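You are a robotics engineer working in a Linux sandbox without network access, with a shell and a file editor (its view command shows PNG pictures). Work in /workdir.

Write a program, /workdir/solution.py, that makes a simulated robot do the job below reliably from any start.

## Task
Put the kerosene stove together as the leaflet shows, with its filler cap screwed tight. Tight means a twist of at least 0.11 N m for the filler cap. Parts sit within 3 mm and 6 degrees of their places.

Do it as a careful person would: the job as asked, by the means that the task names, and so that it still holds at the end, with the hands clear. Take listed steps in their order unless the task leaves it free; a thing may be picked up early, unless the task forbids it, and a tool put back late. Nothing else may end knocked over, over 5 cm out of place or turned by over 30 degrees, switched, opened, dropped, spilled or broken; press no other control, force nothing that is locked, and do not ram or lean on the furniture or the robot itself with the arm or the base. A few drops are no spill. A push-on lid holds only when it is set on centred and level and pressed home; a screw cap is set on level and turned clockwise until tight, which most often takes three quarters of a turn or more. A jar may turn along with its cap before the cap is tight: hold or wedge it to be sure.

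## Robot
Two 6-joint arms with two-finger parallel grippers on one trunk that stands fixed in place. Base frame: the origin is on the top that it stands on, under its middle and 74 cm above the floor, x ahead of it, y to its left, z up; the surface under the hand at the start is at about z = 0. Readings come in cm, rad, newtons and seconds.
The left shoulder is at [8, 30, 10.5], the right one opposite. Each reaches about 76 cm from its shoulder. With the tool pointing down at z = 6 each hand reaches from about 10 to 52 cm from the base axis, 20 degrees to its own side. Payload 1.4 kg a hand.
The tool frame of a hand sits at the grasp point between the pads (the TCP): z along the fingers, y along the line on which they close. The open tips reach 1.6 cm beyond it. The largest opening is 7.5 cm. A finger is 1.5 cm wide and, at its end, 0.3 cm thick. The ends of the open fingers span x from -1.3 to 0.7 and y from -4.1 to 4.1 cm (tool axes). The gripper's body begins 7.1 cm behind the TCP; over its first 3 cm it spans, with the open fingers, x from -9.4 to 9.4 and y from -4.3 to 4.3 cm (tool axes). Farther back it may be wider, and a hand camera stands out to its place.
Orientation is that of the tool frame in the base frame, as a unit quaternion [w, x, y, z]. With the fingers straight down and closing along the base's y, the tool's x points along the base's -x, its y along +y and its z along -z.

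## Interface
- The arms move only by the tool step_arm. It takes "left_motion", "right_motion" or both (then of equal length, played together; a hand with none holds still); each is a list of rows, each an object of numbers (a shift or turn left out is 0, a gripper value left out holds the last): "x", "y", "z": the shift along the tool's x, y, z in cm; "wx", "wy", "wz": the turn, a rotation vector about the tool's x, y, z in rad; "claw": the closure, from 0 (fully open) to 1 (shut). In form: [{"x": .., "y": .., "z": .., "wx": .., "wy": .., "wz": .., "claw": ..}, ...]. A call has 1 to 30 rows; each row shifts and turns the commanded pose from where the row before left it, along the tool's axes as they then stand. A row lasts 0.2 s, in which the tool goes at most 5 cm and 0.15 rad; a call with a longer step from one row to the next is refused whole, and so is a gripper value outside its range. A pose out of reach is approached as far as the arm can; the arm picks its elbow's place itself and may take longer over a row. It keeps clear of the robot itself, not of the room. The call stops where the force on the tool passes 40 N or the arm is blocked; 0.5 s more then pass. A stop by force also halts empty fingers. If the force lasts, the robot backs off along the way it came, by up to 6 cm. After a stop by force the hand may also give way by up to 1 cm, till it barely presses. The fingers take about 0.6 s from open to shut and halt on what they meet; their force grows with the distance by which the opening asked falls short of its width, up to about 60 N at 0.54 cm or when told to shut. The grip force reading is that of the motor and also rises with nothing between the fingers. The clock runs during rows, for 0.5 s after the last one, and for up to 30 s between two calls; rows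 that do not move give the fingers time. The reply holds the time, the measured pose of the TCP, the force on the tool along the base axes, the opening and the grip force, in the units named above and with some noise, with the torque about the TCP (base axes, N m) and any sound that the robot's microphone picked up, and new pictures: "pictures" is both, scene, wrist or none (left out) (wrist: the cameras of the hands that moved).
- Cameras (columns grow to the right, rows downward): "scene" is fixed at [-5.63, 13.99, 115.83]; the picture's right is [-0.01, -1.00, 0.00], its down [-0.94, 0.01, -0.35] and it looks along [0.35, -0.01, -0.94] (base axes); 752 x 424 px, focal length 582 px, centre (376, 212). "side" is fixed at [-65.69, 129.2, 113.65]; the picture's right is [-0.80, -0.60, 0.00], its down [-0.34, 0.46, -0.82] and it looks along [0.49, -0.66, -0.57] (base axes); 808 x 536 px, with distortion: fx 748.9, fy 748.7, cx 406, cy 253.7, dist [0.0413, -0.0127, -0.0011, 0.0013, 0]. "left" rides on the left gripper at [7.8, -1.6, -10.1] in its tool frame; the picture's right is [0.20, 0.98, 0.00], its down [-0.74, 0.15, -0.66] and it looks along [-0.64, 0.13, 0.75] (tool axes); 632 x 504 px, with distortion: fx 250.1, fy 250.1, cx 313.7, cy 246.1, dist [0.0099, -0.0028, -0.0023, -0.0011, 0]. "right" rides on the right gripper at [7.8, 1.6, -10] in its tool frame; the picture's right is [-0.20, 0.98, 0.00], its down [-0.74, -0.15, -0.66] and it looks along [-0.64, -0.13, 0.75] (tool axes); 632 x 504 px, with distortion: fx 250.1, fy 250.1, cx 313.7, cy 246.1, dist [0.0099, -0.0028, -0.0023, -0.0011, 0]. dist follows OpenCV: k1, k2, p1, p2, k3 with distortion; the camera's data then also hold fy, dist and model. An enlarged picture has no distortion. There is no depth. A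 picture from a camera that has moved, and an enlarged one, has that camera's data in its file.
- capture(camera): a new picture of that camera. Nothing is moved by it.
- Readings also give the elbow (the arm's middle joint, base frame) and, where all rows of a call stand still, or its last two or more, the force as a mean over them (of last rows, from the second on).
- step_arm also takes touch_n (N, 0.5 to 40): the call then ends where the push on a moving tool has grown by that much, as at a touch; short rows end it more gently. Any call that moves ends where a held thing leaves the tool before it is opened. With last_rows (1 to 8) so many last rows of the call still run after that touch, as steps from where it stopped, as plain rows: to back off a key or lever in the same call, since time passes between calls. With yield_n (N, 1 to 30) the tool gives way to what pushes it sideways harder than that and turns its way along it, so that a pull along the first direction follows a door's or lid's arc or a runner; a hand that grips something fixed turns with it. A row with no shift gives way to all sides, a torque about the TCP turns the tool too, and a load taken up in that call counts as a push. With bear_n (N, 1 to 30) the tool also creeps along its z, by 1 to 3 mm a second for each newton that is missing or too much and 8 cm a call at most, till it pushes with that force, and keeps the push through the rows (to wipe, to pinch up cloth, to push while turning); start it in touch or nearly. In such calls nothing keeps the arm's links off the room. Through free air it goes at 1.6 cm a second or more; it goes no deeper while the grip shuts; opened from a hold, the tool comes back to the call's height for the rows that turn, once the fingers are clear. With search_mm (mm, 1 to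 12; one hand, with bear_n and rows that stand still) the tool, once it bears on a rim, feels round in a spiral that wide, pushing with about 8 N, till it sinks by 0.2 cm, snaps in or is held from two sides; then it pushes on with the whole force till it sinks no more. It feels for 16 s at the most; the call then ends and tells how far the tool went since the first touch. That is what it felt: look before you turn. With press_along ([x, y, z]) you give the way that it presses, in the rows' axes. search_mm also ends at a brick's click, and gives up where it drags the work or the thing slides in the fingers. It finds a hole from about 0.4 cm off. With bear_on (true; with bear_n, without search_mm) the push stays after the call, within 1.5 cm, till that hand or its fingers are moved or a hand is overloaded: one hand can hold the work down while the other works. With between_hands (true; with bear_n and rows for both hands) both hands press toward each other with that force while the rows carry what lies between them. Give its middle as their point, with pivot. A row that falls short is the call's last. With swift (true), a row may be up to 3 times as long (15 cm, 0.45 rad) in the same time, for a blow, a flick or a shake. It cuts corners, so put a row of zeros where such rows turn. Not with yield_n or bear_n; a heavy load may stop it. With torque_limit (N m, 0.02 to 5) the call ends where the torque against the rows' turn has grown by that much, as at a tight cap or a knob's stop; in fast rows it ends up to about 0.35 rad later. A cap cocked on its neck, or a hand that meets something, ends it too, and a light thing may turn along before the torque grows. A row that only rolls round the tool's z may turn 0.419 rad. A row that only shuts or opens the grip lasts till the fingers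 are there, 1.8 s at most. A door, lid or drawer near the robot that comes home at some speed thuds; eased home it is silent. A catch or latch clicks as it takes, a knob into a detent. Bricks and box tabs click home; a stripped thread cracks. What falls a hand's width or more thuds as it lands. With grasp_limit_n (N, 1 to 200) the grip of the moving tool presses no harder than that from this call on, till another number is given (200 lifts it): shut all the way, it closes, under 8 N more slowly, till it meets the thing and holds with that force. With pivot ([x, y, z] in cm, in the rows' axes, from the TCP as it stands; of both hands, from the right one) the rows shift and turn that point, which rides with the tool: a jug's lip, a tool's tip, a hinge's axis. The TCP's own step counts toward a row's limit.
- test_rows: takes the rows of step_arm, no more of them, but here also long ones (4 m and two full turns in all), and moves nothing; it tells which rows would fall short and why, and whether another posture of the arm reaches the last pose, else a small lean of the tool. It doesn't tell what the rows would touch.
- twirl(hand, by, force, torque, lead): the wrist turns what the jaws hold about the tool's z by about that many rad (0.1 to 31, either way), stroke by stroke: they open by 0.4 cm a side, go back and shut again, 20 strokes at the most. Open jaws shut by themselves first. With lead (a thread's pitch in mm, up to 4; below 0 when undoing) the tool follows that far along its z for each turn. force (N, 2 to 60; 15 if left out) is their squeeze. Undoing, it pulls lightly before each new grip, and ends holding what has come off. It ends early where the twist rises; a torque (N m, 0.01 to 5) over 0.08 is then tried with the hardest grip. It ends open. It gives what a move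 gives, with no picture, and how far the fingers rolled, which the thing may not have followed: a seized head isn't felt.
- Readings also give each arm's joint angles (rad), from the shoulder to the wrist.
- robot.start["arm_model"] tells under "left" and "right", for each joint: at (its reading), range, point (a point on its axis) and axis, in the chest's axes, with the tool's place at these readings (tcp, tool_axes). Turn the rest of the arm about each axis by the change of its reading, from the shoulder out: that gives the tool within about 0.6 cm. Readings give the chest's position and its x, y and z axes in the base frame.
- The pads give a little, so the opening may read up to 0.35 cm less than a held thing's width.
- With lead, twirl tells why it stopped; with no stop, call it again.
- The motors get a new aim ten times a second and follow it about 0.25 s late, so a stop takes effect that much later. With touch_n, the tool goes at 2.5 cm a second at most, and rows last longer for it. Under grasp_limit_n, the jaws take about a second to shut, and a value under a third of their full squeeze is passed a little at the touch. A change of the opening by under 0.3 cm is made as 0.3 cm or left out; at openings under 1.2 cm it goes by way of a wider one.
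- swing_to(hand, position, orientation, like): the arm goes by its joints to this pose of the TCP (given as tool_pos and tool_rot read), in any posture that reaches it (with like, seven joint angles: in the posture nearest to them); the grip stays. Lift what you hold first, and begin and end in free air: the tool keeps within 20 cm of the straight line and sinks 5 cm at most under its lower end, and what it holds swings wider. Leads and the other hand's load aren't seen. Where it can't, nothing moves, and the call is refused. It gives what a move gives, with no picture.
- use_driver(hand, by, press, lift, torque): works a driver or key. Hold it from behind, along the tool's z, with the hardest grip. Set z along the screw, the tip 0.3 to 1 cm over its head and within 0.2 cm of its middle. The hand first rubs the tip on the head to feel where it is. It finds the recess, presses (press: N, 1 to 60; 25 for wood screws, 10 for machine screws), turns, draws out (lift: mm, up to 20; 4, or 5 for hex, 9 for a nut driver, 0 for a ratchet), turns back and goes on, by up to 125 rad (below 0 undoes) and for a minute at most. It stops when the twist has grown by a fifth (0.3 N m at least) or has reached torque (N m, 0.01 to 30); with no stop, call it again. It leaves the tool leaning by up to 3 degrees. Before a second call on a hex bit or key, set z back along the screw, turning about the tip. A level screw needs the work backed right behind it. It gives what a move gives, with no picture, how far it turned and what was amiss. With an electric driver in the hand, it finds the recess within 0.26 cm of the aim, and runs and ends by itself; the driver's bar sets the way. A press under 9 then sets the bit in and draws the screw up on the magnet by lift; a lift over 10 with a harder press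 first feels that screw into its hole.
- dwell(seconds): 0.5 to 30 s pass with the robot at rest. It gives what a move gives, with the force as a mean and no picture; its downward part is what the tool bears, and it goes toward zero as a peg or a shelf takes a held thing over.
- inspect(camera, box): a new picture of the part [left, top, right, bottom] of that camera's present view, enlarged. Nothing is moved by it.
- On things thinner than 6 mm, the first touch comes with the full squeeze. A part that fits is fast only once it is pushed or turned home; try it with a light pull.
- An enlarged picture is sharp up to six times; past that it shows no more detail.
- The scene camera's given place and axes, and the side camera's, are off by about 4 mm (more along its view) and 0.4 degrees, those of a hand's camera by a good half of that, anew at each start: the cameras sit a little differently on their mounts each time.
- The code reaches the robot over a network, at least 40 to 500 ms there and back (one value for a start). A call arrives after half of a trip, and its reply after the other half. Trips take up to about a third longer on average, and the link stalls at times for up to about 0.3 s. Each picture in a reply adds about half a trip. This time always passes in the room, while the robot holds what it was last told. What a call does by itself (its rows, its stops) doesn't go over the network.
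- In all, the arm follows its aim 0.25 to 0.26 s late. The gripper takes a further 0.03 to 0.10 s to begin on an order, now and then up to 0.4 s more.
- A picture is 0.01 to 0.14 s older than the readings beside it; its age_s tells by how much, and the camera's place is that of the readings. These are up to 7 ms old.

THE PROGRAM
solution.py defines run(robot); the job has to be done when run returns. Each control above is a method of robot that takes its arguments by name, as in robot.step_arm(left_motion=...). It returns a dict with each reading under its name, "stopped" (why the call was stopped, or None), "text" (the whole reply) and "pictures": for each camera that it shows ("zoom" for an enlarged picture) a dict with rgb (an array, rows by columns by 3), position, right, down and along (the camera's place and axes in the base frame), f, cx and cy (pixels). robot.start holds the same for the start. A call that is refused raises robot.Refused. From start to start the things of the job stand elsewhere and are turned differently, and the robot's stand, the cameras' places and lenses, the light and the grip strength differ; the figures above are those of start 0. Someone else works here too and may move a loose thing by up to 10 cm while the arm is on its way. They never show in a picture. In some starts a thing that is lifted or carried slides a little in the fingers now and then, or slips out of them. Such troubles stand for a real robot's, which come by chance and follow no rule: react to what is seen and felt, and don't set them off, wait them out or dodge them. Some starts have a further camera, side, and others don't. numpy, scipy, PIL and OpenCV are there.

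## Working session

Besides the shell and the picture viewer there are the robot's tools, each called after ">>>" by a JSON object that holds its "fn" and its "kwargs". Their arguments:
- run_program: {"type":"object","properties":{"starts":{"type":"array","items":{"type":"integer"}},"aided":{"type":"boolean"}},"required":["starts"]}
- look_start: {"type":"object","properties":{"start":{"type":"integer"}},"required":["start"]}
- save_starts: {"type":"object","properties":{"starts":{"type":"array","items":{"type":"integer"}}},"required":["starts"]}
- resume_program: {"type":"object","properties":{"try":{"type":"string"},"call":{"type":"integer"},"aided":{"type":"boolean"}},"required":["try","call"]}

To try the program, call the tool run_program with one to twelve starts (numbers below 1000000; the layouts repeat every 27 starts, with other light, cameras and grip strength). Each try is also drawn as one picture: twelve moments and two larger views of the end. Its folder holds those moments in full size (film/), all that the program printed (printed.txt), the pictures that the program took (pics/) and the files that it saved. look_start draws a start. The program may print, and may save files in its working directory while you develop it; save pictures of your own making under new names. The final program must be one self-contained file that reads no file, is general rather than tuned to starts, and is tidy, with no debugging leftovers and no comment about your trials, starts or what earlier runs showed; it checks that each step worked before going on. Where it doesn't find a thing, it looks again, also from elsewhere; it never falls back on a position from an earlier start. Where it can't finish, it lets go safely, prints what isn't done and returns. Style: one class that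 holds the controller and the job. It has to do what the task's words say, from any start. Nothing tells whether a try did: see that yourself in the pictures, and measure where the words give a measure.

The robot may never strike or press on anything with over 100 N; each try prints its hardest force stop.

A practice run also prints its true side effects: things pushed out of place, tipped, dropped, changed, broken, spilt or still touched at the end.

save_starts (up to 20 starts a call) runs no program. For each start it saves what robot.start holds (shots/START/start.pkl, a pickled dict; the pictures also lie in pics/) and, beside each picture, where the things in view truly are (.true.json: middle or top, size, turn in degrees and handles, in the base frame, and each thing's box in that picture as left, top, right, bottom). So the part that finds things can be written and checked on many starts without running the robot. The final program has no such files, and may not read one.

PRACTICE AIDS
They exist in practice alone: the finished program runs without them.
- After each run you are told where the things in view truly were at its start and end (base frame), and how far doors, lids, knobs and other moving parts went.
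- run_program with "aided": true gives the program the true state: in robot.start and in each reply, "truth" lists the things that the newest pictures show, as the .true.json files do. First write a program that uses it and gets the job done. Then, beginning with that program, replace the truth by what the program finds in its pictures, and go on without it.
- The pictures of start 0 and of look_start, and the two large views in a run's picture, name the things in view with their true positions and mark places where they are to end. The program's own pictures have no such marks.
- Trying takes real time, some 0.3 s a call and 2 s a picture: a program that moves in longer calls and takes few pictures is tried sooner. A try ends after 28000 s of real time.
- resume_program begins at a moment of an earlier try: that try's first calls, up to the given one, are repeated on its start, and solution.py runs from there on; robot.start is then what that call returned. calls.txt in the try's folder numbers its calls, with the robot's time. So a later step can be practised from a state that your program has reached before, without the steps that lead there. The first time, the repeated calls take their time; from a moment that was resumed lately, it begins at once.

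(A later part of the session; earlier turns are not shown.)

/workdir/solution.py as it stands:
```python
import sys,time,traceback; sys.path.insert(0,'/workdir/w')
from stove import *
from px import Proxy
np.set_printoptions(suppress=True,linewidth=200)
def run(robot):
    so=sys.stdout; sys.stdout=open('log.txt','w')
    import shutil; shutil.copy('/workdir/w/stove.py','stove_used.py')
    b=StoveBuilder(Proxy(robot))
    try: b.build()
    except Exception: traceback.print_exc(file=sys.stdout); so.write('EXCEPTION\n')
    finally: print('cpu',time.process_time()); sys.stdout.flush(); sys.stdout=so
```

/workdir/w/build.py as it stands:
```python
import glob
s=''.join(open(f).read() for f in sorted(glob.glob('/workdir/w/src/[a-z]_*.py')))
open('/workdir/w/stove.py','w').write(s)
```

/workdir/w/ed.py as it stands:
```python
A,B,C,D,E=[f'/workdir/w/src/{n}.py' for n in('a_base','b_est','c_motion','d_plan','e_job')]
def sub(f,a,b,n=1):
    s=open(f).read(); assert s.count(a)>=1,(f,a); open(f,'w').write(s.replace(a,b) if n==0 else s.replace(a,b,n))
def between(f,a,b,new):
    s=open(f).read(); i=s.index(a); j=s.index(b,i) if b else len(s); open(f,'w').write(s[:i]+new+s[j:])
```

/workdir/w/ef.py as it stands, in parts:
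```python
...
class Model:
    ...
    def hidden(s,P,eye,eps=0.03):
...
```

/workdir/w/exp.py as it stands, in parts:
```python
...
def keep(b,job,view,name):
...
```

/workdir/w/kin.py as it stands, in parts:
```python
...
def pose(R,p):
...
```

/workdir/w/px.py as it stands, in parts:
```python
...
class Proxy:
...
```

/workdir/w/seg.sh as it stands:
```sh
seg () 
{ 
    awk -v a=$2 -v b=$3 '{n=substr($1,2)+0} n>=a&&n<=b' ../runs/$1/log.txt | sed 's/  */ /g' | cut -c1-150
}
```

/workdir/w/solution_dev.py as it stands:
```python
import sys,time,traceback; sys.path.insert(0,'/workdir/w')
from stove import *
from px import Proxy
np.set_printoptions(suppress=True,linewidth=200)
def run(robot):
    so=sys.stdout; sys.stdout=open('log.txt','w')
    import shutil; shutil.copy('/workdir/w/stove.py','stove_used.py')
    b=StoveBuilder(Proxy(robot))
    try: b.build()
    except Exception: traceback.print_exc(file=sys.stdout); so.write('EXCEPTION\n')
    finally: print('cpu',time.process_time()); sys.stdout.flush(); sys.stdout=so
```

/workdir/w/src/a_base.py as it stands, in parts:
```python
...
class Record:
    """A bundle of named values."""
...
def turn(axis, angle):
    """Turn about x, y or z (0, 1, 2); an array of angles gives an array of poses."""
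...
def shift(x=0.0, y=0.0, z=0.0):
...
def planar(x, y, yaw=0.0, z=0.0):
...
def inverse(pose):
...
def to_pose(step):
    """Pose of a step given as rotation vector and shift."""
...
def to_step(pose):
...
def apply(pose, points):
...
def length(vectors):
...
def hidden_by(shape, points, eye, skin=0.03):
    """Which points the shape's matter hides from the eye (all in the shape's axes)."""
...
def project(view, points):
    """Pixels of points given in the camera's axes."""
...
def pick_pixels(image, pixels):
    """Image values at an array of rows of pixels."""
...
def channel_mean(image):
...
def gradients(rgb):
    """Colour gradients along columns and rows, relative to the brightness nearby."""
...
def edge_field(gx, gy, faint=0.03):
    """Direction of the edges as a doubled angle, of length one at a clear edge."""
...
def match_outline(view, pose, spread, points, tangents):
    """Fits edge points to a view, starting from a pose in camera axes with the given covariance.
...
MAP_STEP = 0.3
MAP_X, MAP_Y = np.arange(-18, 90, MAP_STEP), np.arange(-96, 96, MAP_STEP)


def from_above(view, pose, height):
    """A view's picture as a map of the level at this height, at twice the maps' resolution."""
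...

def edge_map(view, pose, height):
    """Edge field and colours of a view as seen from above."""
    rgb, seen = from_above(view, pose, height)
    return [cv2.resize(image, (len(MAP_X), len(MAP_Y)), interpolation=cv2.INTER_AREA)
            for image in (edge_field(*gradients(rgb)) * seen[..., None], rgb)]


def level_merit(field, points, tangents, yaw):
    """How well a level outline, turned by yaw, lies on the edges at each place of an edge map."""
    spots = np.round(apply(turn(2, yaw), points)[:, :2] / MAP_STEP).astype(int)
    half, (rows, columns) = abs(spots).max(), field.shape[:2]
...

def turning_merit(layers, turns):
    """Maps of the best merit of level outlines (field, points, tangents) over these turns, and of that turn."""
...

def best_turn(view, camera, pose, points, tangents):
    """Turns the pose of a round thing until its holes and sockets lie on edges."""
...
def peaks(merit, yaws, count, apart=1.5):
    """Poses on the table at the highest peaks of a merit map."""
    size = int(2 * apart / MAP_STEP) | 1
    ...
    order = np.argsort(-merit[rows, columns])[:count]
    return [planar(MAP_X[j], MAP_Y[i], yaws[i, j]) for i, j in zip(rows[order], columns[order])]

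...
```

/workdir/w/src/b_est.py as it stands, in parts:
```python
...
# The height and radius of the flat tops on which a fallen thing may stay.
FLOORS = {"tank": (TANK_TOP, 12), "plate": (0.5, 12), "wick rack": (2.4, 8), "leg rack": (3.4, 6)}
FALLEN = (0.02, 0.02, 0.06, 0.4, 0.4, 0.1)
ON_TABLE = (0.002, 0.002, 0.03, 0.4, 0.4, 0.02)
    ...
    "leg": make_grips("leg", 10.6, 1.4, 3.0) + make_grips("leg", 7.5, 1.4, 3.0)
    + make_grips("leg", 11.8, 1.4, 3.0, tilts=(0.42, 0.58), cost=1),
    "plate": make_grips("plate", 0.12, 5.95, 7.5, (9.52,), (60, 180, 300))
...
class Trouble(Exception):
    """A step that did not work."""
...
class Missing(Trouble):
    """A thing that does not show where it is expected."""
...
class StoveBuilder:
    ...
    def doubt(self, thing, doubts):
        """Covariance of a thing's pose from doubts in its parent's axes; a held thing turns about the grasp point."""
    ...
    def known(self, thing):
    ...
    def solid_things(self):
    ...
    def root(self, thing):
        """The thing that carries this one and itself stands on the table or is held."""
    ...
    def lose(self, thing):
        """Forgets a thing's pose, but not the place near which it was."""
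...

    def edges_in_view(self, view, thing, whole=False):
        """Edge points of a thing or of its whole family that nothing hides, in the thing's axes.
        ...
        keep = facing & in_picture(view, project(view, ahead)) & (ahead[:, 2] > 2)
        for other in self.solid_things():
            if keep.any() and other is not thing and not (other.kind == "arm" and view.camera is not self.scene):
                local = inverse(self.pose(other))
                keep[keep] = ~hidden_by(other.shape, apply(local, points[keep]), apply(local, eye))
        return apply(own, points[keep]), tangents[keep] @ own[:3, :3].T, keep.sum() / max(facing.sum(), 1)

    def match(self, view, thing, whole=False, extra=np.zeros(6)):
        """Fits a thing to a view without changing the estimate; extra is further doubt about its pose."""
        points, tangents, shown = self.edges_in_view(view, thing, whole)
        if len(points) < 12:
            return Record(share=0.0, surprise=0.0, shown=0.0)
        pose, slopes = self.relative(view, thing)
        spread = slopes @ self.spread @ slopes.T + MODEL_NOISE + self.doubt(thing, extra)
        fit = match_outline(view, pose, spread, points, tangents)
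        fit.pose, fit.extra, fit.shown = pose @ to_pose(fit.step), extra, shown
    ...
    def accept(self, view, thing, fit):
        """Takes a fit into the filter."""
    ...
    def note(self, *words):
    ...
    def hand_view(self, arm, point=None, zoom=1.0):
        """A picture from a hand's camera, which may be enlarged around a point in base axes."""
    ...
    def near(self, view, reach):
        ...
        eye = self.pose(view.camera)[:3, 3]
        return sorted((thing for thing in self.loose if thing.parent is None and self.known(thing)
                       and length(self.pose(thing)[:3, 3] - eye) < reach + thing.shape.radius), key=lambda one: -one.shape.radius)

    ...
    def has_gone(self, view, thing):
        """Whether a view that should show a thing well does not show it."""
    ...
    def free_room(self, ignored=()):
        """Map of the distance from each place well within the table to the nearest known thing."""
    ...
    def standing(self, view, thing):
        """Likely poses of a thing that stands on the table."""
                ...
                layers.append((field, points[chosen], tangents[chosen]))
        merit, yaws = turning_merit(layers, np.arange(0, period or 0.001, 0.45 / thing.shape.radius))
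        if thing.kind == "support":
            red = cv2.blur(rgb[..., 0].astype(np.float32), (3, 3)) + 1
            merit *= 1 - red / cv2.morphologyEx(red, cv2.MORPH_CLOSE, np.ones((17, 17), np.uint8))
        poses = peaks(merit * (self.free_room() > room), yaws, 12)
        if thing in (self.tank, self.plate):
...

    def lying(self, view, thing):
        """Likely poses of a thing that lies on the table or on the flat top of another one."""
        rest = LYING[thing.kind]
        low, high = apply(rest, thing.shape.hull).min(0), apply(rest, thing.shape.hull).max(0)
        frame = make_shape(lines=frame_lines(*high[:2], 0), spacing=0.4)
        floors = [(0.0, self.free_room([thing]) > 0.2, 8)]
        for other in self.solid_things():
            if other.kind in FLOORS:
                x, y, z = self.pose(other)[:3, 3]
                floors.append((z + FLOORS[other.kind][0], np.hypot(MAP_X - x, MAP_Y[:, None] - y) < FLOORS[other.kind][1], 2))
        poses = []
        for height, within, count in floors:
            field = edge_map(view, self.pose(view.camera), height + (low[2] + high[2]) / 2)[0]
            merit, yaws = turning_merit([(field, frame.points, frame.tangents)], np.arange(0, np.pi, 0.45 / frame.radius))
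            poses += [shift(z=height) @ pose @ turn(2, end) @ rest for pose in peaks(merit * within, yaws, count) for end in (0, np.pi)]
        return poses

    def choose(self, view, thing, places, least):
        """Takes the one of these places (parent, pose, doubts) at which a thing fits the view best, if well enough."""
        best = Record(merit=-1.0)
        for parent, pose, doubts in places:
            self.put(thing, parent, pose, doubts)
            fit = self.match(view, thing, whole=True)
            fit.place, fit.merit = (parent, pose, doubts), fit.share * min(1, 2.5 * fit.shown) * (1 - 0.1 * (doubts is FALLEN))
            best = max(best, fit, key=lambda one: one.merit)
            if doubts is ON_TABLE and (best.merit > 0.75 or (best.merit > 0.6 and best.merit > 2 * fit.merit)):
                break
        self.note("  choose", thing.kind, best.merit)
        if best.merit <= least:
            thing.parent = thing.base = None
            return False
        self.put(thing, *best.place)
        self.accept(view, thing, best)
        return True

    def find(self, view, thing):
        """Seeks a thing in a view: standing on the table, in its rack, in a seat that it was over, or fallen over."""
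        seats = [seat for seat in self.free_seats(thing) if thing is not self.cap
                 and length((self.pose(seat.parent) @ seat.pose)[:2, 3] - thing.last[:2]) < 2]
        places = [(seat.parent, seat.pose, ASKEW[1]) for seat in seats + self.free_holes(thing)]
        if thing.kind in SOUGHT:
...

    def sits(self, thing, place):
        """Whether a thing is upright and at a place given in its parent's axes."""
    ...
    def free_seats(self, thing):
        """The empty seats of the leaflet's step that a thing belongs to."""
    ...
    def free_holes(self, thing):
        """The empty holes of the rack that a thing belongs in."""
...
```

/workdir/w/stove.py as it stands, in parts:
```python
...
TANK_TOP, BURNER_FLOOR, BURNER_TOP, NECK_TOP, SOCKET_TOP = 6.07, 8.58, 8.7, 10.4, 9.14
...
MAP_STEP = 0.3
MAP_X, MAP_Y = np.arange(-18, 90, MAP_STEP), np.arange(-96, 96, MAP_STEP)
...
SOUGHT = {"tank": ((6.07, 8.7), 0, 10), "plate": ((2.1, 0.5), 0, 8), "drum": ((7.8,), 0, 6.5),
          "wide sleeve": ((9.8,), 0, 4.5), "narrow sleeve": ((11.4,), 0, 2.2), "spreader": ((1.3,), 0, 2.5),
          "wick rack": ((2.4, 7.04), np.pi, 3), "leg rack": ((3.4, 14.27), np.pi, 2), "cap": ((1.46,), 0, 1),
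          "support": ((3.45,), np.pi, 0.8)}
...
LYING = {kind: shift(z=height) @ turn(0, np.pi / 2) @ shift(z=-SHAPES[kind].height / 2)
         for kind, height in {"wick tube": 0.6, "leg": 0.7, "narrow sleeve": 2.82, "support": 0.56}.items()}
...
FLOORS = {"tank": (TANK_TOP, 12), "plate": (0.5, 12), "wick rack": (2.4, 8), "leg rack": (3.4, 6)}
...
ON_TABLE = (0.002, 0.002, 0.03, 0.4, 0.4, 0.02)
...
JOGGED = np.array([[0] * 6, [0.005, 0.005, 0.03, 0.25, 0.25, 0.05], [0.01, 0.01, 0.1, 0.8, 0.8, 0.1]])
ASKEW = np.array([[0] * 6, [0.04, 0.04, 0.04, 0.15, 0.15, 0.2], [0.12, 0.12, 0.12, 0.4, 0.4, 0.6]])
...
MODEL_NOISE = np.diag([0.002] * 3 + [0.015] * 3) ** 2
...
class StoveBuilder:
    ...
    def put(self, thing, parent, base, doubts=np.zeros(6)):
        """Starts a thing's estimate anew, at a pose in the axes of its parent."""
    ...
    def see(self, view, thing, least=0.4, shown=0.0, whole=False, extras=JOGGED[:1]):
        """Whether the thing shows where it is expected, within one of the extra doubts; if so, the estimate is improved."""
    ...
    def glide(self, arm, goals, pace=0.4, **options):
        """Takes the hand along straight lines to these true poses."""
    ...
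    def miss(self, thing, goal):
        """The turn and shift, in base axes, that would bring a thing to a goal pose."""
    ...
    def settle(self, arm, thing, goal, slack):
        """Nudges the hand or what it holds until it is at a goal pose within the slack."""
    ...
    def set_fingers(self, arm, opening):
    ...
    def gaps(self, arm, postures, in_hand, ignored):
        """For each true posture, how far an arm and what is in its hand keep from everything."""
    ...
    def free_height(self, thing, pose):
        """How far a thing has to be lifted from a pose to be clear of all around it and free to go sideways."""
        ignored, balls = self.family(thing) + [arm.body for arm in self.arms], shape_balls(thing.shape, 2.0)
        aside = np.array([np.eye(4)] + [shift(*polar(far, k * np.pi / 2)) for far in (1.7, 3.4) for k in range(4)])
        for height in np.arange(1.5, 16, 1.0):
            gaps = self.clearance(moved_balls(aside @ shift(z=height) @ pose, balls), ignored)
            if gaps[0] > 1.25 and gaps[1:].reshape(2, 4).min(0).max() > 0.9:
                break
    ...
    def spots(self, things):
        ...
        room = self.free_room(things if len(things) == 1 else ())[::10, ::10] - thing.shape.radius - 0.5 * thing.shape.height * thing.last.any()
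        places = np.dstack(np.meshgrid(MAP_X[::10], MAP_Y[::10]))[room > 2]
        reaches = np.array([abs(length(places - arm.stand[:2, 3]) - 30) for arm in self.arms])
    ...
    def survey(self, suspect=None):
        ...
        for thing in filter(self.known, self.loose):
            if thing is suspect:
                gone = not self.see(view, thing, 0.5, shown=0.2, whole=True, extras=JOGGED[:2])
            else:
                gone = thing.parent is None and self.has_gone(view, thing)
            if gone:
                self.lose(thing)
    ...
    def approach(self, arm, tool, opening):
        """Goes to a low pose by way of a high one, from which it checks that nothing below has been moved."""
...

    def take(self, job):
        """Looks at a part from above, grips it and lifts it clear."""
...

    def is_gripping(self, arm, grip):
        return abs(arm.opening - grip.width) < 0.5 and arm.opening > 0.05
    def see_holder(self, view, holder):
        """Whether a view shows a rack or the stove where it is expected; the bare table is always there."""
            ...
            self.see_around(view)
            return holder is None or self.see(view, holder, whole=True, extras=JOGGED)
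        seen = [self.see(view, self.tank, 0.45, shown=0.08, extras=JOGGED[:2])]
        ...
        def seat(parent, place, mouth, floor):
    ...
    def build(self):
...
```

```bash
cd /workdir/w && cat > p1.py <<'E'
from ed import *
sub(D,"aside = np.array([np.eye(4)] + [","aside = np.array([shift(z=-0.35)] + [")
sub(D,"if gaps[0] > 1.25 and gaps[1:].reshape(2, 4).min(0).max() > 0.9:","if min(gaps[0], gaps[1:].reshape(2, 4).min(0).max()) > 0.9:")
sub(B,'tilts=(0.42, 0.58), cost=1),','tilts=(0.42, 0.58, 0.75, 1.0), cost=1),')
# maps
between(A,"def edge_map(","def level_merit(",'''def to_map(image):
    return cv2.resize(image, (len(MAP_X), len(MAP_Y)), interpolation=cv2.INTER_AREA)


def edge_map(view, pose, height):
    """Edge field and colours of a view as seen from above."""
    rgb, seen = from_above(view, pose, height)
    return to_map(edge_field(*gradients(rgb)) * seen[..., None]), to_map(rgb)


def foreign_hue(rgb, floor):
    """How far each place of a floor differs from the floor's usual hue, from 0 to 1; shadows hardly count."""
    logs = np.log(rgb.astype(np.float32) + 6)
    hues = logs - channel_mean(logs)[..., None]
    return np.clip(length(hues - np.median(hues[floor], 0)) / 0.2 - 0.25, 0, 1) * floor


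def patch_merit(foreign, pieces, yaw):
    """How well convex pieces, turned by yaw, cover a patch of foreign hue and no more, at each place of a map."""
    size = 2 * int(length(np.vstack(pieces)[:, :2]).max() / MAP_STEP) + 9
    fine = np.zeros((5 * size, 5 * size), np.float32)
    for piece in pieces:
        corners = 5 * (apply(turn(2, yaw), piece)[:, :2] / MAP_STEP + size / 2)
        cv2.fillConvexPoly(fine, cv2.convexHull(corners.astype(np.int32)), 1)
    inside = cv2.resize(fine, (size, size), interpolation=cv2.INTER_AREA)
    around = cv2.dilate(inside, cv2.getStructuringElement(cv2.MORPH_ELLIPSE, (7, 7))) - inside
    return cv2.filter2D(foreign, -1, inside / inside.sum() - around / around.sum(), borderType=cv2.BORDER_CONSTANT)


''')
between(A,"def turning_merit(","def best_turn(",'''def turning_merit(merit_at, turns):
    """Maps of the best merit over these turns, and of that turn."""
    best, yaws = np.zeros((2, len(MAP_Y), len(MAP_X)), np.float32)
    for yaw in turns:
        merit = merit_at(yaw)
        yaws[merit > best] = yaw
        best = np.maximum(best, merit)
    return best, yaws


''')
sub(A,'''    """Poses on the table at the highest peaks of a merit map."""''','''    """The highest peaks of a merit map, each as a pose on the table and its merit."""''')
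sub(A,"return [planar(MAP_X[j], MAP_Y[i], yaws[i, j]) for i, j","return [(planar(MAP_X[j], MAP_Y[i], yaws[i, j]), merit[i, j]) for i, j")
sub(A,"MAP_X, MAP_Y = np.arange(-18, 90, MAP_STEP), np.arange(-96, 96, MAP_STEP)\n","MAP_X, MAP_Y = np.arange(-18, 90, MAP_STEP), np.arange(-96, 96, MAP_STEP)\nMAP_PLACES = np.dstack(np.meshgrid(MAP_X, MAP_Y))\n")
sub(D,"np.dstack(np.meshgrid(MAP_X[::10], MAP_Y[::10]))[room > 2]","MAP_PLACES[::10, ::10][room > 2]")
sub(B,"        merit, yaws = turning_merit(layers, np.arange(0, period or 0.001, 0.45 / thing.shape.radius))\n",
"""        merit, yaws = turning_merit(lambda yaw: sum(level_merit(*layer, yaw) for layer in layers) / len(layers),
                                    np.arange(0, period or 0.001, 0.45 / thing.shape.radius))
""")
sub(B,"poses = peaks(merit * (self.free_room() > room), yaws, 12)","poses = [pose for pose, _ in peaks(merit * (self.free_room() > room), yaws, 12)]")
between(B,"    def lying(self","    def sits(",'''    def lying(self, view, thing):
        """Likely poses, with their merits, of a thing that lies on the table or on the flat top of another one."""
        rest, camera = LYING[thing.kind], self.pose(view.camera)
        eye, pieces = camera[:3, 3], [apply(rest, piece) for piece in thing.shape.pieces]
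        floors = [(0.0, self.table > 0)]
        floors += [(self.pose(other)[2, 3] + height, length(MAP_PLACES - self.pose(other)[:2, 3]) < radius)
                   for other in self.solid_things() for height, radius in FLOORS.get(other.kind, ())]
        found = []
        for height, within in floors:
            rgb, seen = map(to_map, from_above(view, camera, height + rest[2, 3]))
            bare = within & (seen > 0)
            below = eye[:2] + (MAP_PLACES[bare] - eye[:2]) * (eye[2] - height - 0.1) / (eye[2] - height - rest[2, 3])
            bare[bare] = ~self.hidden(view, np.insert(below, 2, height + 0.1, 1))
            if bare.sum() > 100:
                foreign = foreign_hue(rgb, bare)
                merit, yaws = turning_merit(lambda yaw: patch_merit(foreign, pieces, yaw),
                                            np.linspace(0, 2 * np.pi, 8 * int(thing.shape.height + 3), endpoint=False))
                found += [(shift(z=height) @ pose @ rest, value) for pose, value in peaks(merit, yaws, 4) if value > 0.35]
        return found

    def choose(self, view, thing, places, least):
        """Takes the place (parent, pose, doubts, merit by hue) at which a thing fits the view best, if well enough."""
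        best = Record(merit=-1.0)
        for *place, by_hue in places:
            self.put(thing, *place)
            fit = self.match(view, thing, whole=True)
            by_edges = fit.share * min(1, 2.5 * fit.shown)
            fit.place, fit.merit = place, 0.1 + 0.55 * by_hue + 0.3 * by_edges if by_hue else by_edges
            if thing.last.any(): self.note("   cand", (self.pose(thing) @ shift(z=thing.shape.height / 2))[:3, 3], self.pose(thing)[:3, 2], float(by_hue), by_edges, float(fit.merit))
            best = max(best, fit, key=lambda one: one.merit)
            if place[2] is ON_TABLE and (best.merit > 0.75 or (best.merit > 0.6 and best.merit > 2 * fit.merit)):
                break
        self.note("  choose", thing.kind, best.merit)
        if best.merit <= least:
            thing.parent = thing.base = None
            return False
        self.put(thing, *best.place)
        self.accept(view, thing, best)
        return True

    def find(self, view, thing):
        """Seeks a thing in a view: in a seat that it was over, in its rack, fallen over or standing on the table.

        Only a hand's camera can tell a slim thing in a hole from the empty hole.
        """
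        seats = [seat for seat in self.free_seats(thing) if thing is not self.cap
                 and length((self.pose(seat.parent) @ seat.pose)[:2, 3] - thing.last[:2]) < 2]
        places = [(seat.parent, seat.pose, ASKEW[1], 0) for seat in seats + self.free_holes(thing)
                  if view.camera is not self.scene or thing.shape.radius > 2.5]
        if thing.kind in LYING and thing.last.any():
            places += [(None, pose @ flip, FALLEN, merit * weight) for pose, merit in self.lying(view, thing)
                       for flip, weight in self.either_way(view, thing, pose)]
        if thing.kind in SOUGHT:
            places += [(None, pose, ON_TABLE, 0) for pose in self.standing(view, thing)]
        found = self.choose(view, thing, places, 0.33 if thing.shape.radius > 5 else 0.5)
        thing.seat = next((seat for seat in seats if thing.base is seat.pose and self.sits(thing, seat.pose)), None)
        return found

    def either_way(self, view, thing, pose):
        """A lying thing as it is and end for end, and how likely each is: a wick is paler than its brass tube."""
        height = thing.shape.height
        weights = 1.0, 0.85 if thing.kind == "leg" else 1.0
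        if thing.kind == "wick tube":
            ends = project(view, apply(inverse(self.pose(view.camera)) @ pose, [(0, 0, 0.5), (0, 0, height - 0.5)]))
            red, _, blue = pick_pixels(cv2.blur(view.rgb, (3, 3)), ends[None])[0].T + 6.0
            weights = np.where(blue / red < np.mean(blue / red), 1.0, 0.7)
        return zip((np.eye(4), shift(z=height) @ turn(1, np.pi)), weights)

    def is_lying(self, thing):
        return thing.kind in LYING and thing.parent is None and self.pose(thing)[2, 2] < 0.5

''')
sub(B,'''FLOORS = {"tank": (TANK_TOP, 12), "plate": (0.5, 12), "wick rack": (2.4, 8), "leg rack": (3.4, 6)}
FALLEN = (0.02, 0.02, 0.06, 0.4, 0.4, 0.1)''','''FLOORS = {"tank": [(TANK_TOP, 12), (BURNER_TOP, 8)], "plate": [(0.5, 12)], "wick rack": [(2.4, 7)], "leg rack": [(3.4, 5)]}
FALLEN = np.array([0.03, 0.03, 0.06, 0.4, 0.4, 0.1])''')
sub(B,'''        for other in self.solid_things():
            if keep.any() and other is not thing and not (other.kind == "arm" and view.camera is not self.scene):
                local = inverse(self.pose(other))
                keep[keep] = ~hidden_by(other.shape, apply(local, points[keep]), apply(local, eye))
''','''        keep[keep] = ~self.hidden(view, points[keep], thing)
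''')
sub(B,"    def edges_in_view(",'''    def hidden(self, view, points, ignored=None):
        """Which of these points in base axes the known things hide in a view."""
        eye, shown = self.pose(view.camera)[:3, 3], np.ones(len(points), bool)
        for thing in self.solid_things():
            if shown.any() and thing is not ignored and not (thing.kind == "arm" and view.camera is not self.scene):
                local = inverse(self.pose(thing))
                shown[shown] = ~hidden_by(thing.shape, apply(local, points[shown]), apply(local, eye))
        return ~shown

    def edges_in_view(''')
sub(B,'''        """Fits a thing to a view without changing the estimate; extra is further doubt about its pose."""''',
'''        """Fits a thing to a view without changing the estimate; extra is further doubt about its pose.

        A lying thing is kept close to its estimate, as highlights and shadows run along its edges.
        """''')
sub(B,'''        spread = slopes @ self.spread @ slopes.T + MODEL_NOISE + self.doubt(thing, extra)
        fit = match_outline(view, pose, spread, points, tangents)''','''        spread = self.doubt(thing, FALLEN / 5) if self.is_lying(thing) else slopes @ self.spread @ slopes.T
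        fit = match_outline(view, pose, spread + MODEL_NOISE + self.doubt(thing, extra), points, tangents)''')
sub(B,"for thing in self.loose if thing.parent is None and self.known(thing)\n","for thing in self.loose if thing.parent is None and self.known(thing) and not self.is_lying(thing)\n")
sub(E,'''            if thing is suspect:
                gone = not self.see(view, thing, 0.5, shown=0.2, whole=True, extras=JOGGED[:2])
            else:
                gone = thing.parent is None and self.has_gone(view, thing)
''','''            if thing.parent or self.is_lying(thing):
                gone = thing is suspect
            elif thing is suspect:
                gone = not self.see(view, thing, 0.5, shown=0.2, whole=True, extras=JOGGED[:2])
            else:
                gone = self.has_gone(view, thing)
''')
between(E,"    def take(self","    def is_gripping(",'''    def sight(self, arm, thing):
        """Makes sure from close by where a part is."""
        view = self.hand_view(arm)
        holder_shows = self.see_holder(view, thing.parent)
        if self.is_lying(thing):
            before = self.pose(thing)
            self.lose(thing)
            if not self.find(view, thing) or length(self.miss(thing, before) * (4, 4, 4, 1, 1, 1)) > 2:
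                raise Trouble(f"the {thing.kind} lies otherwise")
        elif not self.see(view, thing, 0.35, extras=ASKEW[:2] if thing.parent else JOGGED):
            raise Missing(thing if holder_shows else self.root(thing))

    def take(self, job):
        """Looks at a part from above, grips it and lifts it clear."""
        arm, thing, grip = job.arm, job.thing, job.grip
        rise = self.rise(thing, grip)
        self.approach(arm, shift(z=rise) @ self.pose(thing) @ job.hold @ job.skew, grip.opening)
        self.sight(arm, thing)
        goal = self.pose(thing) @ job.hold @ job.skew
        try:
            self.glide(arm, [shift(z=rise - 0.8) @ goal, goal])
            self.settle(arm, arm.hand, goal, (0.03, 0.03, 0.03, 0.1, 0.1, 0.12))
        except Stopped:
            if abs(self.miss(arm.hand, goal)[3:] / (0.35, 0.35, 0.6)).max() > 1:
                raise
        lift = self.free_height(thing, self.pose(thing))
        astray = to_step(self.pose(thing, arm.hand) @ job.hold @ job.skew)
        self.set_fingers(arm, 0)
        self.note("width", arm.opening, self.reply[arm.side + "_finger_force"], "astray", astray * 10)
        if not self.is_gripping(arm, grip):
            raise Trouble(f"the fingers missed the {thing.kind}")
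        self.put(thing, arm.hand, to_pose(astray * (0, 1, 0, 1, 0, 1)) @ inverse(job.hold),
                 (0.04, 0.02, 0.06, 0.1, 0.05, 0.08) if grip.wall else
                 (0.015, 0.03, 0.015, 0.2, 0.02, 0.2) if self.is_lying(thing) else (0.008, 0.015, 0.015, 0.06, 0.02, 0.06))
        arm.held, arm.grip, thing.failures = thing, grip, 0
        self.lift(arm, lift + 0.5)
        self.note("lifted", lift, self.pose(thing)[2, 3], arm.opening)
        if not self.is_gripping(arm, grip):
            if arm.opening > 0.05:
                self.lift(arm, -0.9)
            raise Trouble(f"the {thing.kind} slid through the fingers")

''')
sub(E,"return holder is None or self.see(view, holder, whole=True, extras=JOGGED)","return holder is None or any(self.see(view, holder, whole=whole, extras=JOGGED) for whole in (True, False))")
E
python3 p1.py && python3 build.py && grep -n "guard\|body" ../runs/017_start{26,2,30}/log.txt | cut -c1-260 | head -12; . ./seg.sh; seg 017_start26 316 345 | cut -c1-200 | grep -v check
```

```text
../runs/017_start26/log.txt:690:[529] TEXT step_arm left hand out of reach, approached as far as the arm can: row 5 (row 5: the arm would meet the robot's body; short by 0.8 cm and 0.035 rad)
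../runs/017_start26/log.txt:697:[545] TEXT step_arm left hand out of reach, approached as far as the arm can: row 15 (row 15: the arm would meet the robot's body; short by 0.7 cm and 0.017 rad)
../runs/017_start26/log.txt:699:[548] TEXT step_arm left hand out of reach, approached as far as the arm can: row 2 (row 2: the arm would meet the robot's body; short by 1.1 cm and 0.0 rad)
../runs/017_start26/log.txt:705:[561] TEXT step_arm left hand out of reach, approached as far as the arm can: row 15 (row 15: the arm would meet the robot's body; short by 1.2 cm and 0.035 rad)
../runs/017_start26/log.txt:707:[564] TEXT step_arm left hand out of reach, approached as far as the arm can: row 1 (row 1: the arm would meet the robot's body; short by 0.6 cm and 0.0 rad)
../runs/017_start26/log.txt:713:[577] TEXT step_arm left hand out of reach, approached as far as the arm can: row 15 (row 15: the arm would meet the robot's body; short by 1.2 cm and 0.035 rad)
../runs/017_start26/log.txt:715:[580] TEXT step_arm left hand out of reach, approached as far as the arm can: row 1 (row 1: the arm would meet the robot's body; short by 0.3 cm and 0.0 rad)
../runs/017_start26/log.txt:721:[593] TEXT step_arm left hand out of reach, approached as far as the arm can: row 15 (row 15: the arm would meet the robot's body; short by 0.9 cm and 0.035 rad)
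../runs/017_start26/log.txt:723:[596] TEXT step_arm left hand out of reach, approached as far as the arm can: row 1 (row 1: the arm would meet the robot's body; short by 0.9 cm and 0.0 rad)
../runs/017_start26/log.txt:729:[609] TEXT step_arm left hand out of reach, approached as far as the arm can: row 15 (row 15: the arm would meet the robot's body; short by 1.2 cm and 0.035 rad)
../runs/017_start26/log.txt:731:[612] TEXT step_arm left hand out of reach, approached as far as the arm can: row 1 (row 1: the arm would meet the robot's body; short by 0.3 cm and 0.0 rad)
../runs/017_start26/log.txt:737:[625] TEXT step_arm left hand out of reach, approached as far as the arm can: row 15 (row 15: the arm would meet the robot's body; short by 0.6 cm and 0.017 rad)
[318] see wick rack True share 0.78 shown 0.56 sur 0 rank 0 [ 0.01 -0. 0. 0.44 0.17 -0.36]
[318] see narrow sleeve True share 0.66 shown 0.85 sur 13 rank 0 [-0.02 0.01 0.06 -1.18 -0.91 -0.86]
[319] miss [-0.06 -0.01 -0.03 -0.16 -0.71 -0.47]
[320] width 5.59 50.7 astray [ 0.02 -0.06 0.02 -0.23 -0.35 0.76]
[321] TEXT step_arm stopped in row 3 (left hand): the held thing left the tool; the commanded pose is now the measured one
[321] TROUBLE stopped in row 3 (left hand): the held thing left the tool; the commanded pose is now the measured one
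[337] choose narrow sleeve 0.69
[337] find narrow sleeve [ 1.58 0.05 0.05 15.53 2.74 2.75]
[337] ===== narrow sleeve right 11.4 tilt -0.8 w 5.64 t 559.5 RELAY [15. 6.]
[343] see narrow sleeve True share 0.76 shown 1.00 sur 11 rank 0 [-0.02 0.03 -0.05 -3. 3.79 -1.41]
[343] see narrow sleeve True share 0.77 shown 1.00 sur 0 rank 0 [-0.01 -0. -0. -0.11 0.04 0.02]
[344] miss [ 0.02 -0. -0.03 0.39 -0.71 1.27]
[345] miss [ 0.06 -0.03 -0. 0.22 0.35 2.24]
```

```bash
cd /workdir/w && cat > drop_stub.py <<'E'
import sys,time,traceback,os; sys.path.insert(0,'/workdir/w')
from stove import *
from px import Proxy
np.set_printoptions(suppress=True,linewidth=200)
class Dropper(StoveBuilder):
    """practice only: lets go of parts in the air, to try the recovery"""
    def set_in(self,job):
        if self.drops.get(job.thing.kind,0)>0 and not job.thing.last.any() and job.seat.parent:
            self.drops[job.thing.kind]-=1; a=job.arm; r=self.rnd
            with suppress(Trouble):
                to=(self.pose(self.tank)-self.pose(a.hand))[:2,3]; to=to/length(to)*r.uniform(1,5)
                self.glide(a,[shift(*to,r.uniform(1.5,6))@self.pose(a.hand)@turn(0,r.normal(0,.12))@turn(1,r.normal(0,.12))],free=False)
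            self.note('DROP',job.thing.kind,self.pose(job.thing)[:3,3]); self.set_fingers(a,a.opening+1.5)
            raise Trouble('the held thing left the tool')
        super().set_in(job)
    def complete(self,parts,seats):
        k=parts[0].kind
        if k not in self.drops: return
        try:
            if k=='wick tube':
                for _ in range(14):
                    done=[p for p in parts if p.seat]; fell=[p for p in parts if p.last.any() and not p.seat]
                    if not fell and not self.drops[k]: return
                    super().complete(fell or [[p for p in parts if not p.seat][self.rnd.integers(5)]],seats)
            else: super().complete(parts,seats)
        except Trouble as t:
            self.note('TROUBLE GIVEN UP',t)
            if any(a.held for a in self.arms) or k in('leg','plate','narrow sleeve'): raise
def run(robot):
    so=sys.stdout; sys.stdout=open('log.txt','w')
    import shutil; shutil.copy('/workdir/w/stove.py','stove_used.py')
    s=int(os.getcwd().split('start')[-1]); b=Dropper(Proxy(robot)); b.rnd=np.random.default_rng(s)
    b.drops=eval(open('/workdir/w/drops.txt').read())[s]
    try: b.build()
    except Exception: traceback.print_exc(file=sys.stdout); so.write('EXCEPTION\n')
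    finally: print('cpu',time.process_time()); sys.stdout.flush(); sys.stdout=so
E
(python3 t21.py $(seq 0 13) > o1.txt 2>&1 &  python3 t21.py $(seq 14 26) > o2.txt 2>&1; wait); cat o1.txt o2.txt | sed -E 's/wick:.* drum:/drum:/' | cut -c1-260
```

```text
0 32s/12s cap: l5(0.0) drum: l3(0.7) wide: r4(0.8) narr: l3(0.7) spre: l2(0.7) leg: l3(0.7) l3(0.3) l3(0.5) plat: l4(0.5) supp: l3(0.7) l5(0.7) r11(0.7)> l3(0.7)
1 21s/6s cap: l5(0.1) drum: l2(0.5) wide: r10(0.3)> l3(0.7) narr: l3(0.7) spre: l2(0.5) leg: l4(0.7) l3(0.5) l2(0.5) plat: l4(0.7) supp: l4(0.7) l3(0.7) l4(0.8)
2 26s/6s cap: r4(0.1) drum: r2(0.5) wide: r3(0.7) narr: r3(0.8) spre: r2(0.5) leg: r3(0.7) r3(0.7) r3(0.7) plat: r12(0.3)> r4(0.5) supp: r5(0.7)s r3(0.7) r13(-0.3)> r5(0.7)
3 17s/5s cap: l4(0.0) drum: l3(0.7) wide: l3(0.8) narr: l3(0.8) spre: l2(0.7) leg: l3(0.7) l3(0.7) l2(0.5) plat: l4(0.5) supp: l3(0.7) l5(0.5) l7(0.7)s
4 17s/5s cap: l4(0.0) drum: l3(0.5) wide: r4(0.8) narr: l3(0.8) spre: l3(0.5) leg: l3(0.7) l3(0.5) l4(0.4) plat: l4(0.5) supp: l3(0.7) l3(0.7) l5(0.7)
5 20s/6s cap: r5(0.0) drum: r2(0.5) wide: r3(0.7) narr: r3(0.7) spre: r9(-0.1)> r2(0.5) leg: r3(0.7) r3(0.7) r3(0.5) plat: r4(0.5) supp: r4(0.7) r5(0.7) r5(0.8)s
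6 15s/6s cap: r5(0.3) drum: r3(0.7) wide: r3(0.8) narr: r3(0.8) spre: r3(0.7) leg: r3(0.7) l3(0.7) l3(0.7) plat: l4(0.8) supp: l3(0.7) l8(0.8)s r8(0.7)s
7 29s/9s cap: r4(0.1) drum: r2(0.5) wide: r3(0.8) narr: l10(0.8)> r3(0.8) spre: r3(0.5) leg: r3(0.8) r3(0.5) r2(0.7) plat: r11(0.2)> r3(0.7) supp: r5(0.7) r8(0.7)s r8(0.8)s
8 22s/6s cap: l5(0.1) drum: l2(0.5) wide: r9(0.2)> l3(0.7) narr: l3(0.7) spre: l3(0.5) leg: l3(0.7) l3(0.5) l3(0.5) plat: l3(0.5) supp: l3(0.7) l5(0.7) l3(0.7)
9 14s/4s cap: l6(0.3) drum: l2(0.5) wide: l3(0.7) narr: l3(0.8) spre: l3(0.5) leg: l3(0.5) l3(0.7) l2(0.5) plat: l3(0.5) supp: l3(0.8) l5(0.7) l5(0.7)
10 23s/12s cap: r5(0.0) drum: r2(0.5) wide: r3(0.7) narr: r3(0.8) spre: r2(0.7) leg: r3(0.7) r3(0.7) r3(0.7) plat: l5(0.7) supp: l5(0.8) l5(0.8) r8(0.5)s
11 20s/5s cap: l5(0.0) drum: l3(0.7) wide: r4(0.8) narr: l3(0.8) spre: l3(0.7) leg: l3(0.7) l3(0.5) l2(0.5) plat: l3(0.5) supp: l3(0.7) l5(0.5) l3(0.8)
12 25s/7s cap: l4(0.1) drum: l2(0.5) wide: l3(0.8) narr: r10(0.8)> l3(0.7) spre: l3(0.5) leg: l3(0.7) l2(0.5) l2(0.5) plat: l4(0.5) supp: l3(0.7) l4(0.8) l5(0.7)s
13 25s/5s cap: r5(0.1) drum: r3(0.7) wide: r3(0.7) narr: r3(0.8) spre: r3(0.7) leg: r3(0.8) r3(0.8) r3(0.8) plat: l13(0.2)> l4(0.8) supp: l3(0.7) l6(0.8) r11(0.8)s
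14 27s/7s cap: l5(0.0) drum: l3(0.7) wide: l3(0.7) narr: l3(0.8) spre: l3(0.8) leg: l3(0.7) l3(0.5) l2(0.5) plat: l3(0.5) supp: l3(0.7) l5(0.7) l15(0.1)>s r6(0.8)
15 20s/4s cap: l5(0.0) drum: r3(0.7) wide: r3(0.8) narr: r9(0.2)> r3(0.8) spre: r3(0.7) leg: l4(0.7) l3(0.5) l3(0.5) plat: l4(0.5) supp: l4(0.8) l3(0.7) l8(0.5)s
16 36s/17s cap: l5(0.0) drum: l2(0.5) wide: l3(0.8) narr: l3(0.7) spre: l2(0.5) leg: l3(0.7) l3(0.5) l2(0.5) plat: l4(0.5) supp: l3(0.7) l3(0.7) l16(0.3)>s l4(0.8)
17 17s/5s cap: l5(0.0) drum: l3(0.7) wide: r4(0.8) narr: l3(0.8) spre: r4(0.8) leg: l4(0.7) l3(0.5) l2(0.5) plat: l4(0.5) supp: l3(0.7) l5(0.7) l4(0.8)
18 15s/5s cap: r5(0.0) drum: r2(0.5) wide: r3(0.7) narr: r3(0.7) spre: r2(0.7) leg: r3(0.7) r2(0.5) r2(0.5) plat: r4(0.7) supp: r4(0.7) r6(0.8) r5(0.7)s
19 20s/6s cap: l5(0.3) drum: l3(0.7) wide: l3(0.7) narr: r4(0.8) spre: r3(0.7) leg: l4(0.7) l3(0.7) l2(0.7) plat: l4(0.7) supp: l4(0.8) l3(0.7) l5(0.7)
20 19s/5s cap: l6(0.5) drum: l3(0.8) wide: r9(0.2)> l3(0.7) narr: l3(0.8) spre: l3(0.7) leg: l3(0.5) l3(0.5) l5(0.8) plat: l4(0.8) supp: l4(0.8) l3(0.5) l5(0.8)
21 27s/10s cap: l5(0.1) drum: l2(0.5) wide: l3(0.8) narr: l3(0.7) spre: l3(0.5) leg: l3(0.7) l2(0.5) l2(0.5) plat: l4(0.7) supp: l4(0.7) l4(0.8) l10(0.1)> l4(0.7)
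22 16s/5s cap: r5(0.3) drum: r2(0.5) wide: r3(0.8) narr: r3(0.7) spre: r3(0.5) leg: r3(0.7) r5(0.7) r3(0.7) plat: r5(0.8) supp: r4(0.8) r5(0.7) r4(0.7)
23 16s/5s cap: l5(0.0) drum: l3(0.7) wide: l3(0.8) narr: l3(0.8) spre: l3(0.5) leg: l3(0.7) l3(0.7) l2(0.7) plat: l5(0.8) supp: l3(0.8) l4(0.7) l6(0.8)
24 16s/5s cap: r5(0.1) drum: r2(0.7) wide: r3(0.7) narr: r4(0.7) spre: r3(0.7) leg: r3(0.7) r5(0.8) r3(0.7) plat: l5(0.7) supp: l5(0.7) l6(0.7) r7(0.8)
25 18s/5s cap: l5(0.0) drum: r3(0.7) wide: r3(0.8) narr: r3(0.8) spre: r3(0.7) leg: l4(0.7) l3(0.5) l3(0.5) plat: l3(0.5) supp: l3(0.8) l3(0.7) l5(0.7)
26 35s/12s cap: l4(0.0) drum: l3(0.7) wide: r4(0.8) narr: l3(0.7) spre: l3(0.7) leg: l3(0.7) l3(0.5) l3(0.5) plat: l3(0.5) supp: l3(0.7) l3(0.7) r27(0.8)>s l5(0.7)
```

```bash
cd /workdir/w && grep -c -E "NONE|NOWAY" o1.txt o2.txt; python3 t23.py 3 2>&1 | tail -3; cat > drops.txt <<'E'
{**{s:{'wick tube':3,'leg':2,'plate':0,'support':2} for s in (3,9,18,24)},
 **{s:{'wick tube':2,'leg':2,'plate':1,'support':1} for s in (11,25)},
 **{s:{'cap':1,'drum':1,'wide sleeve':1,'narrow sleeve':1,'spreader':1} for s in (4,22)}}
E
cp drop_stub.py ../solution.py
```

```text
o1.txt:0
o2.txt:0
===== support left 5.358168253864745 tilt 0.5 w 4.3 t 618.8000000000028 
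===== support left 6.805098377799827 tilt 0.65 w 1.12 t 649.4000000000066 
The stove is put together.
```

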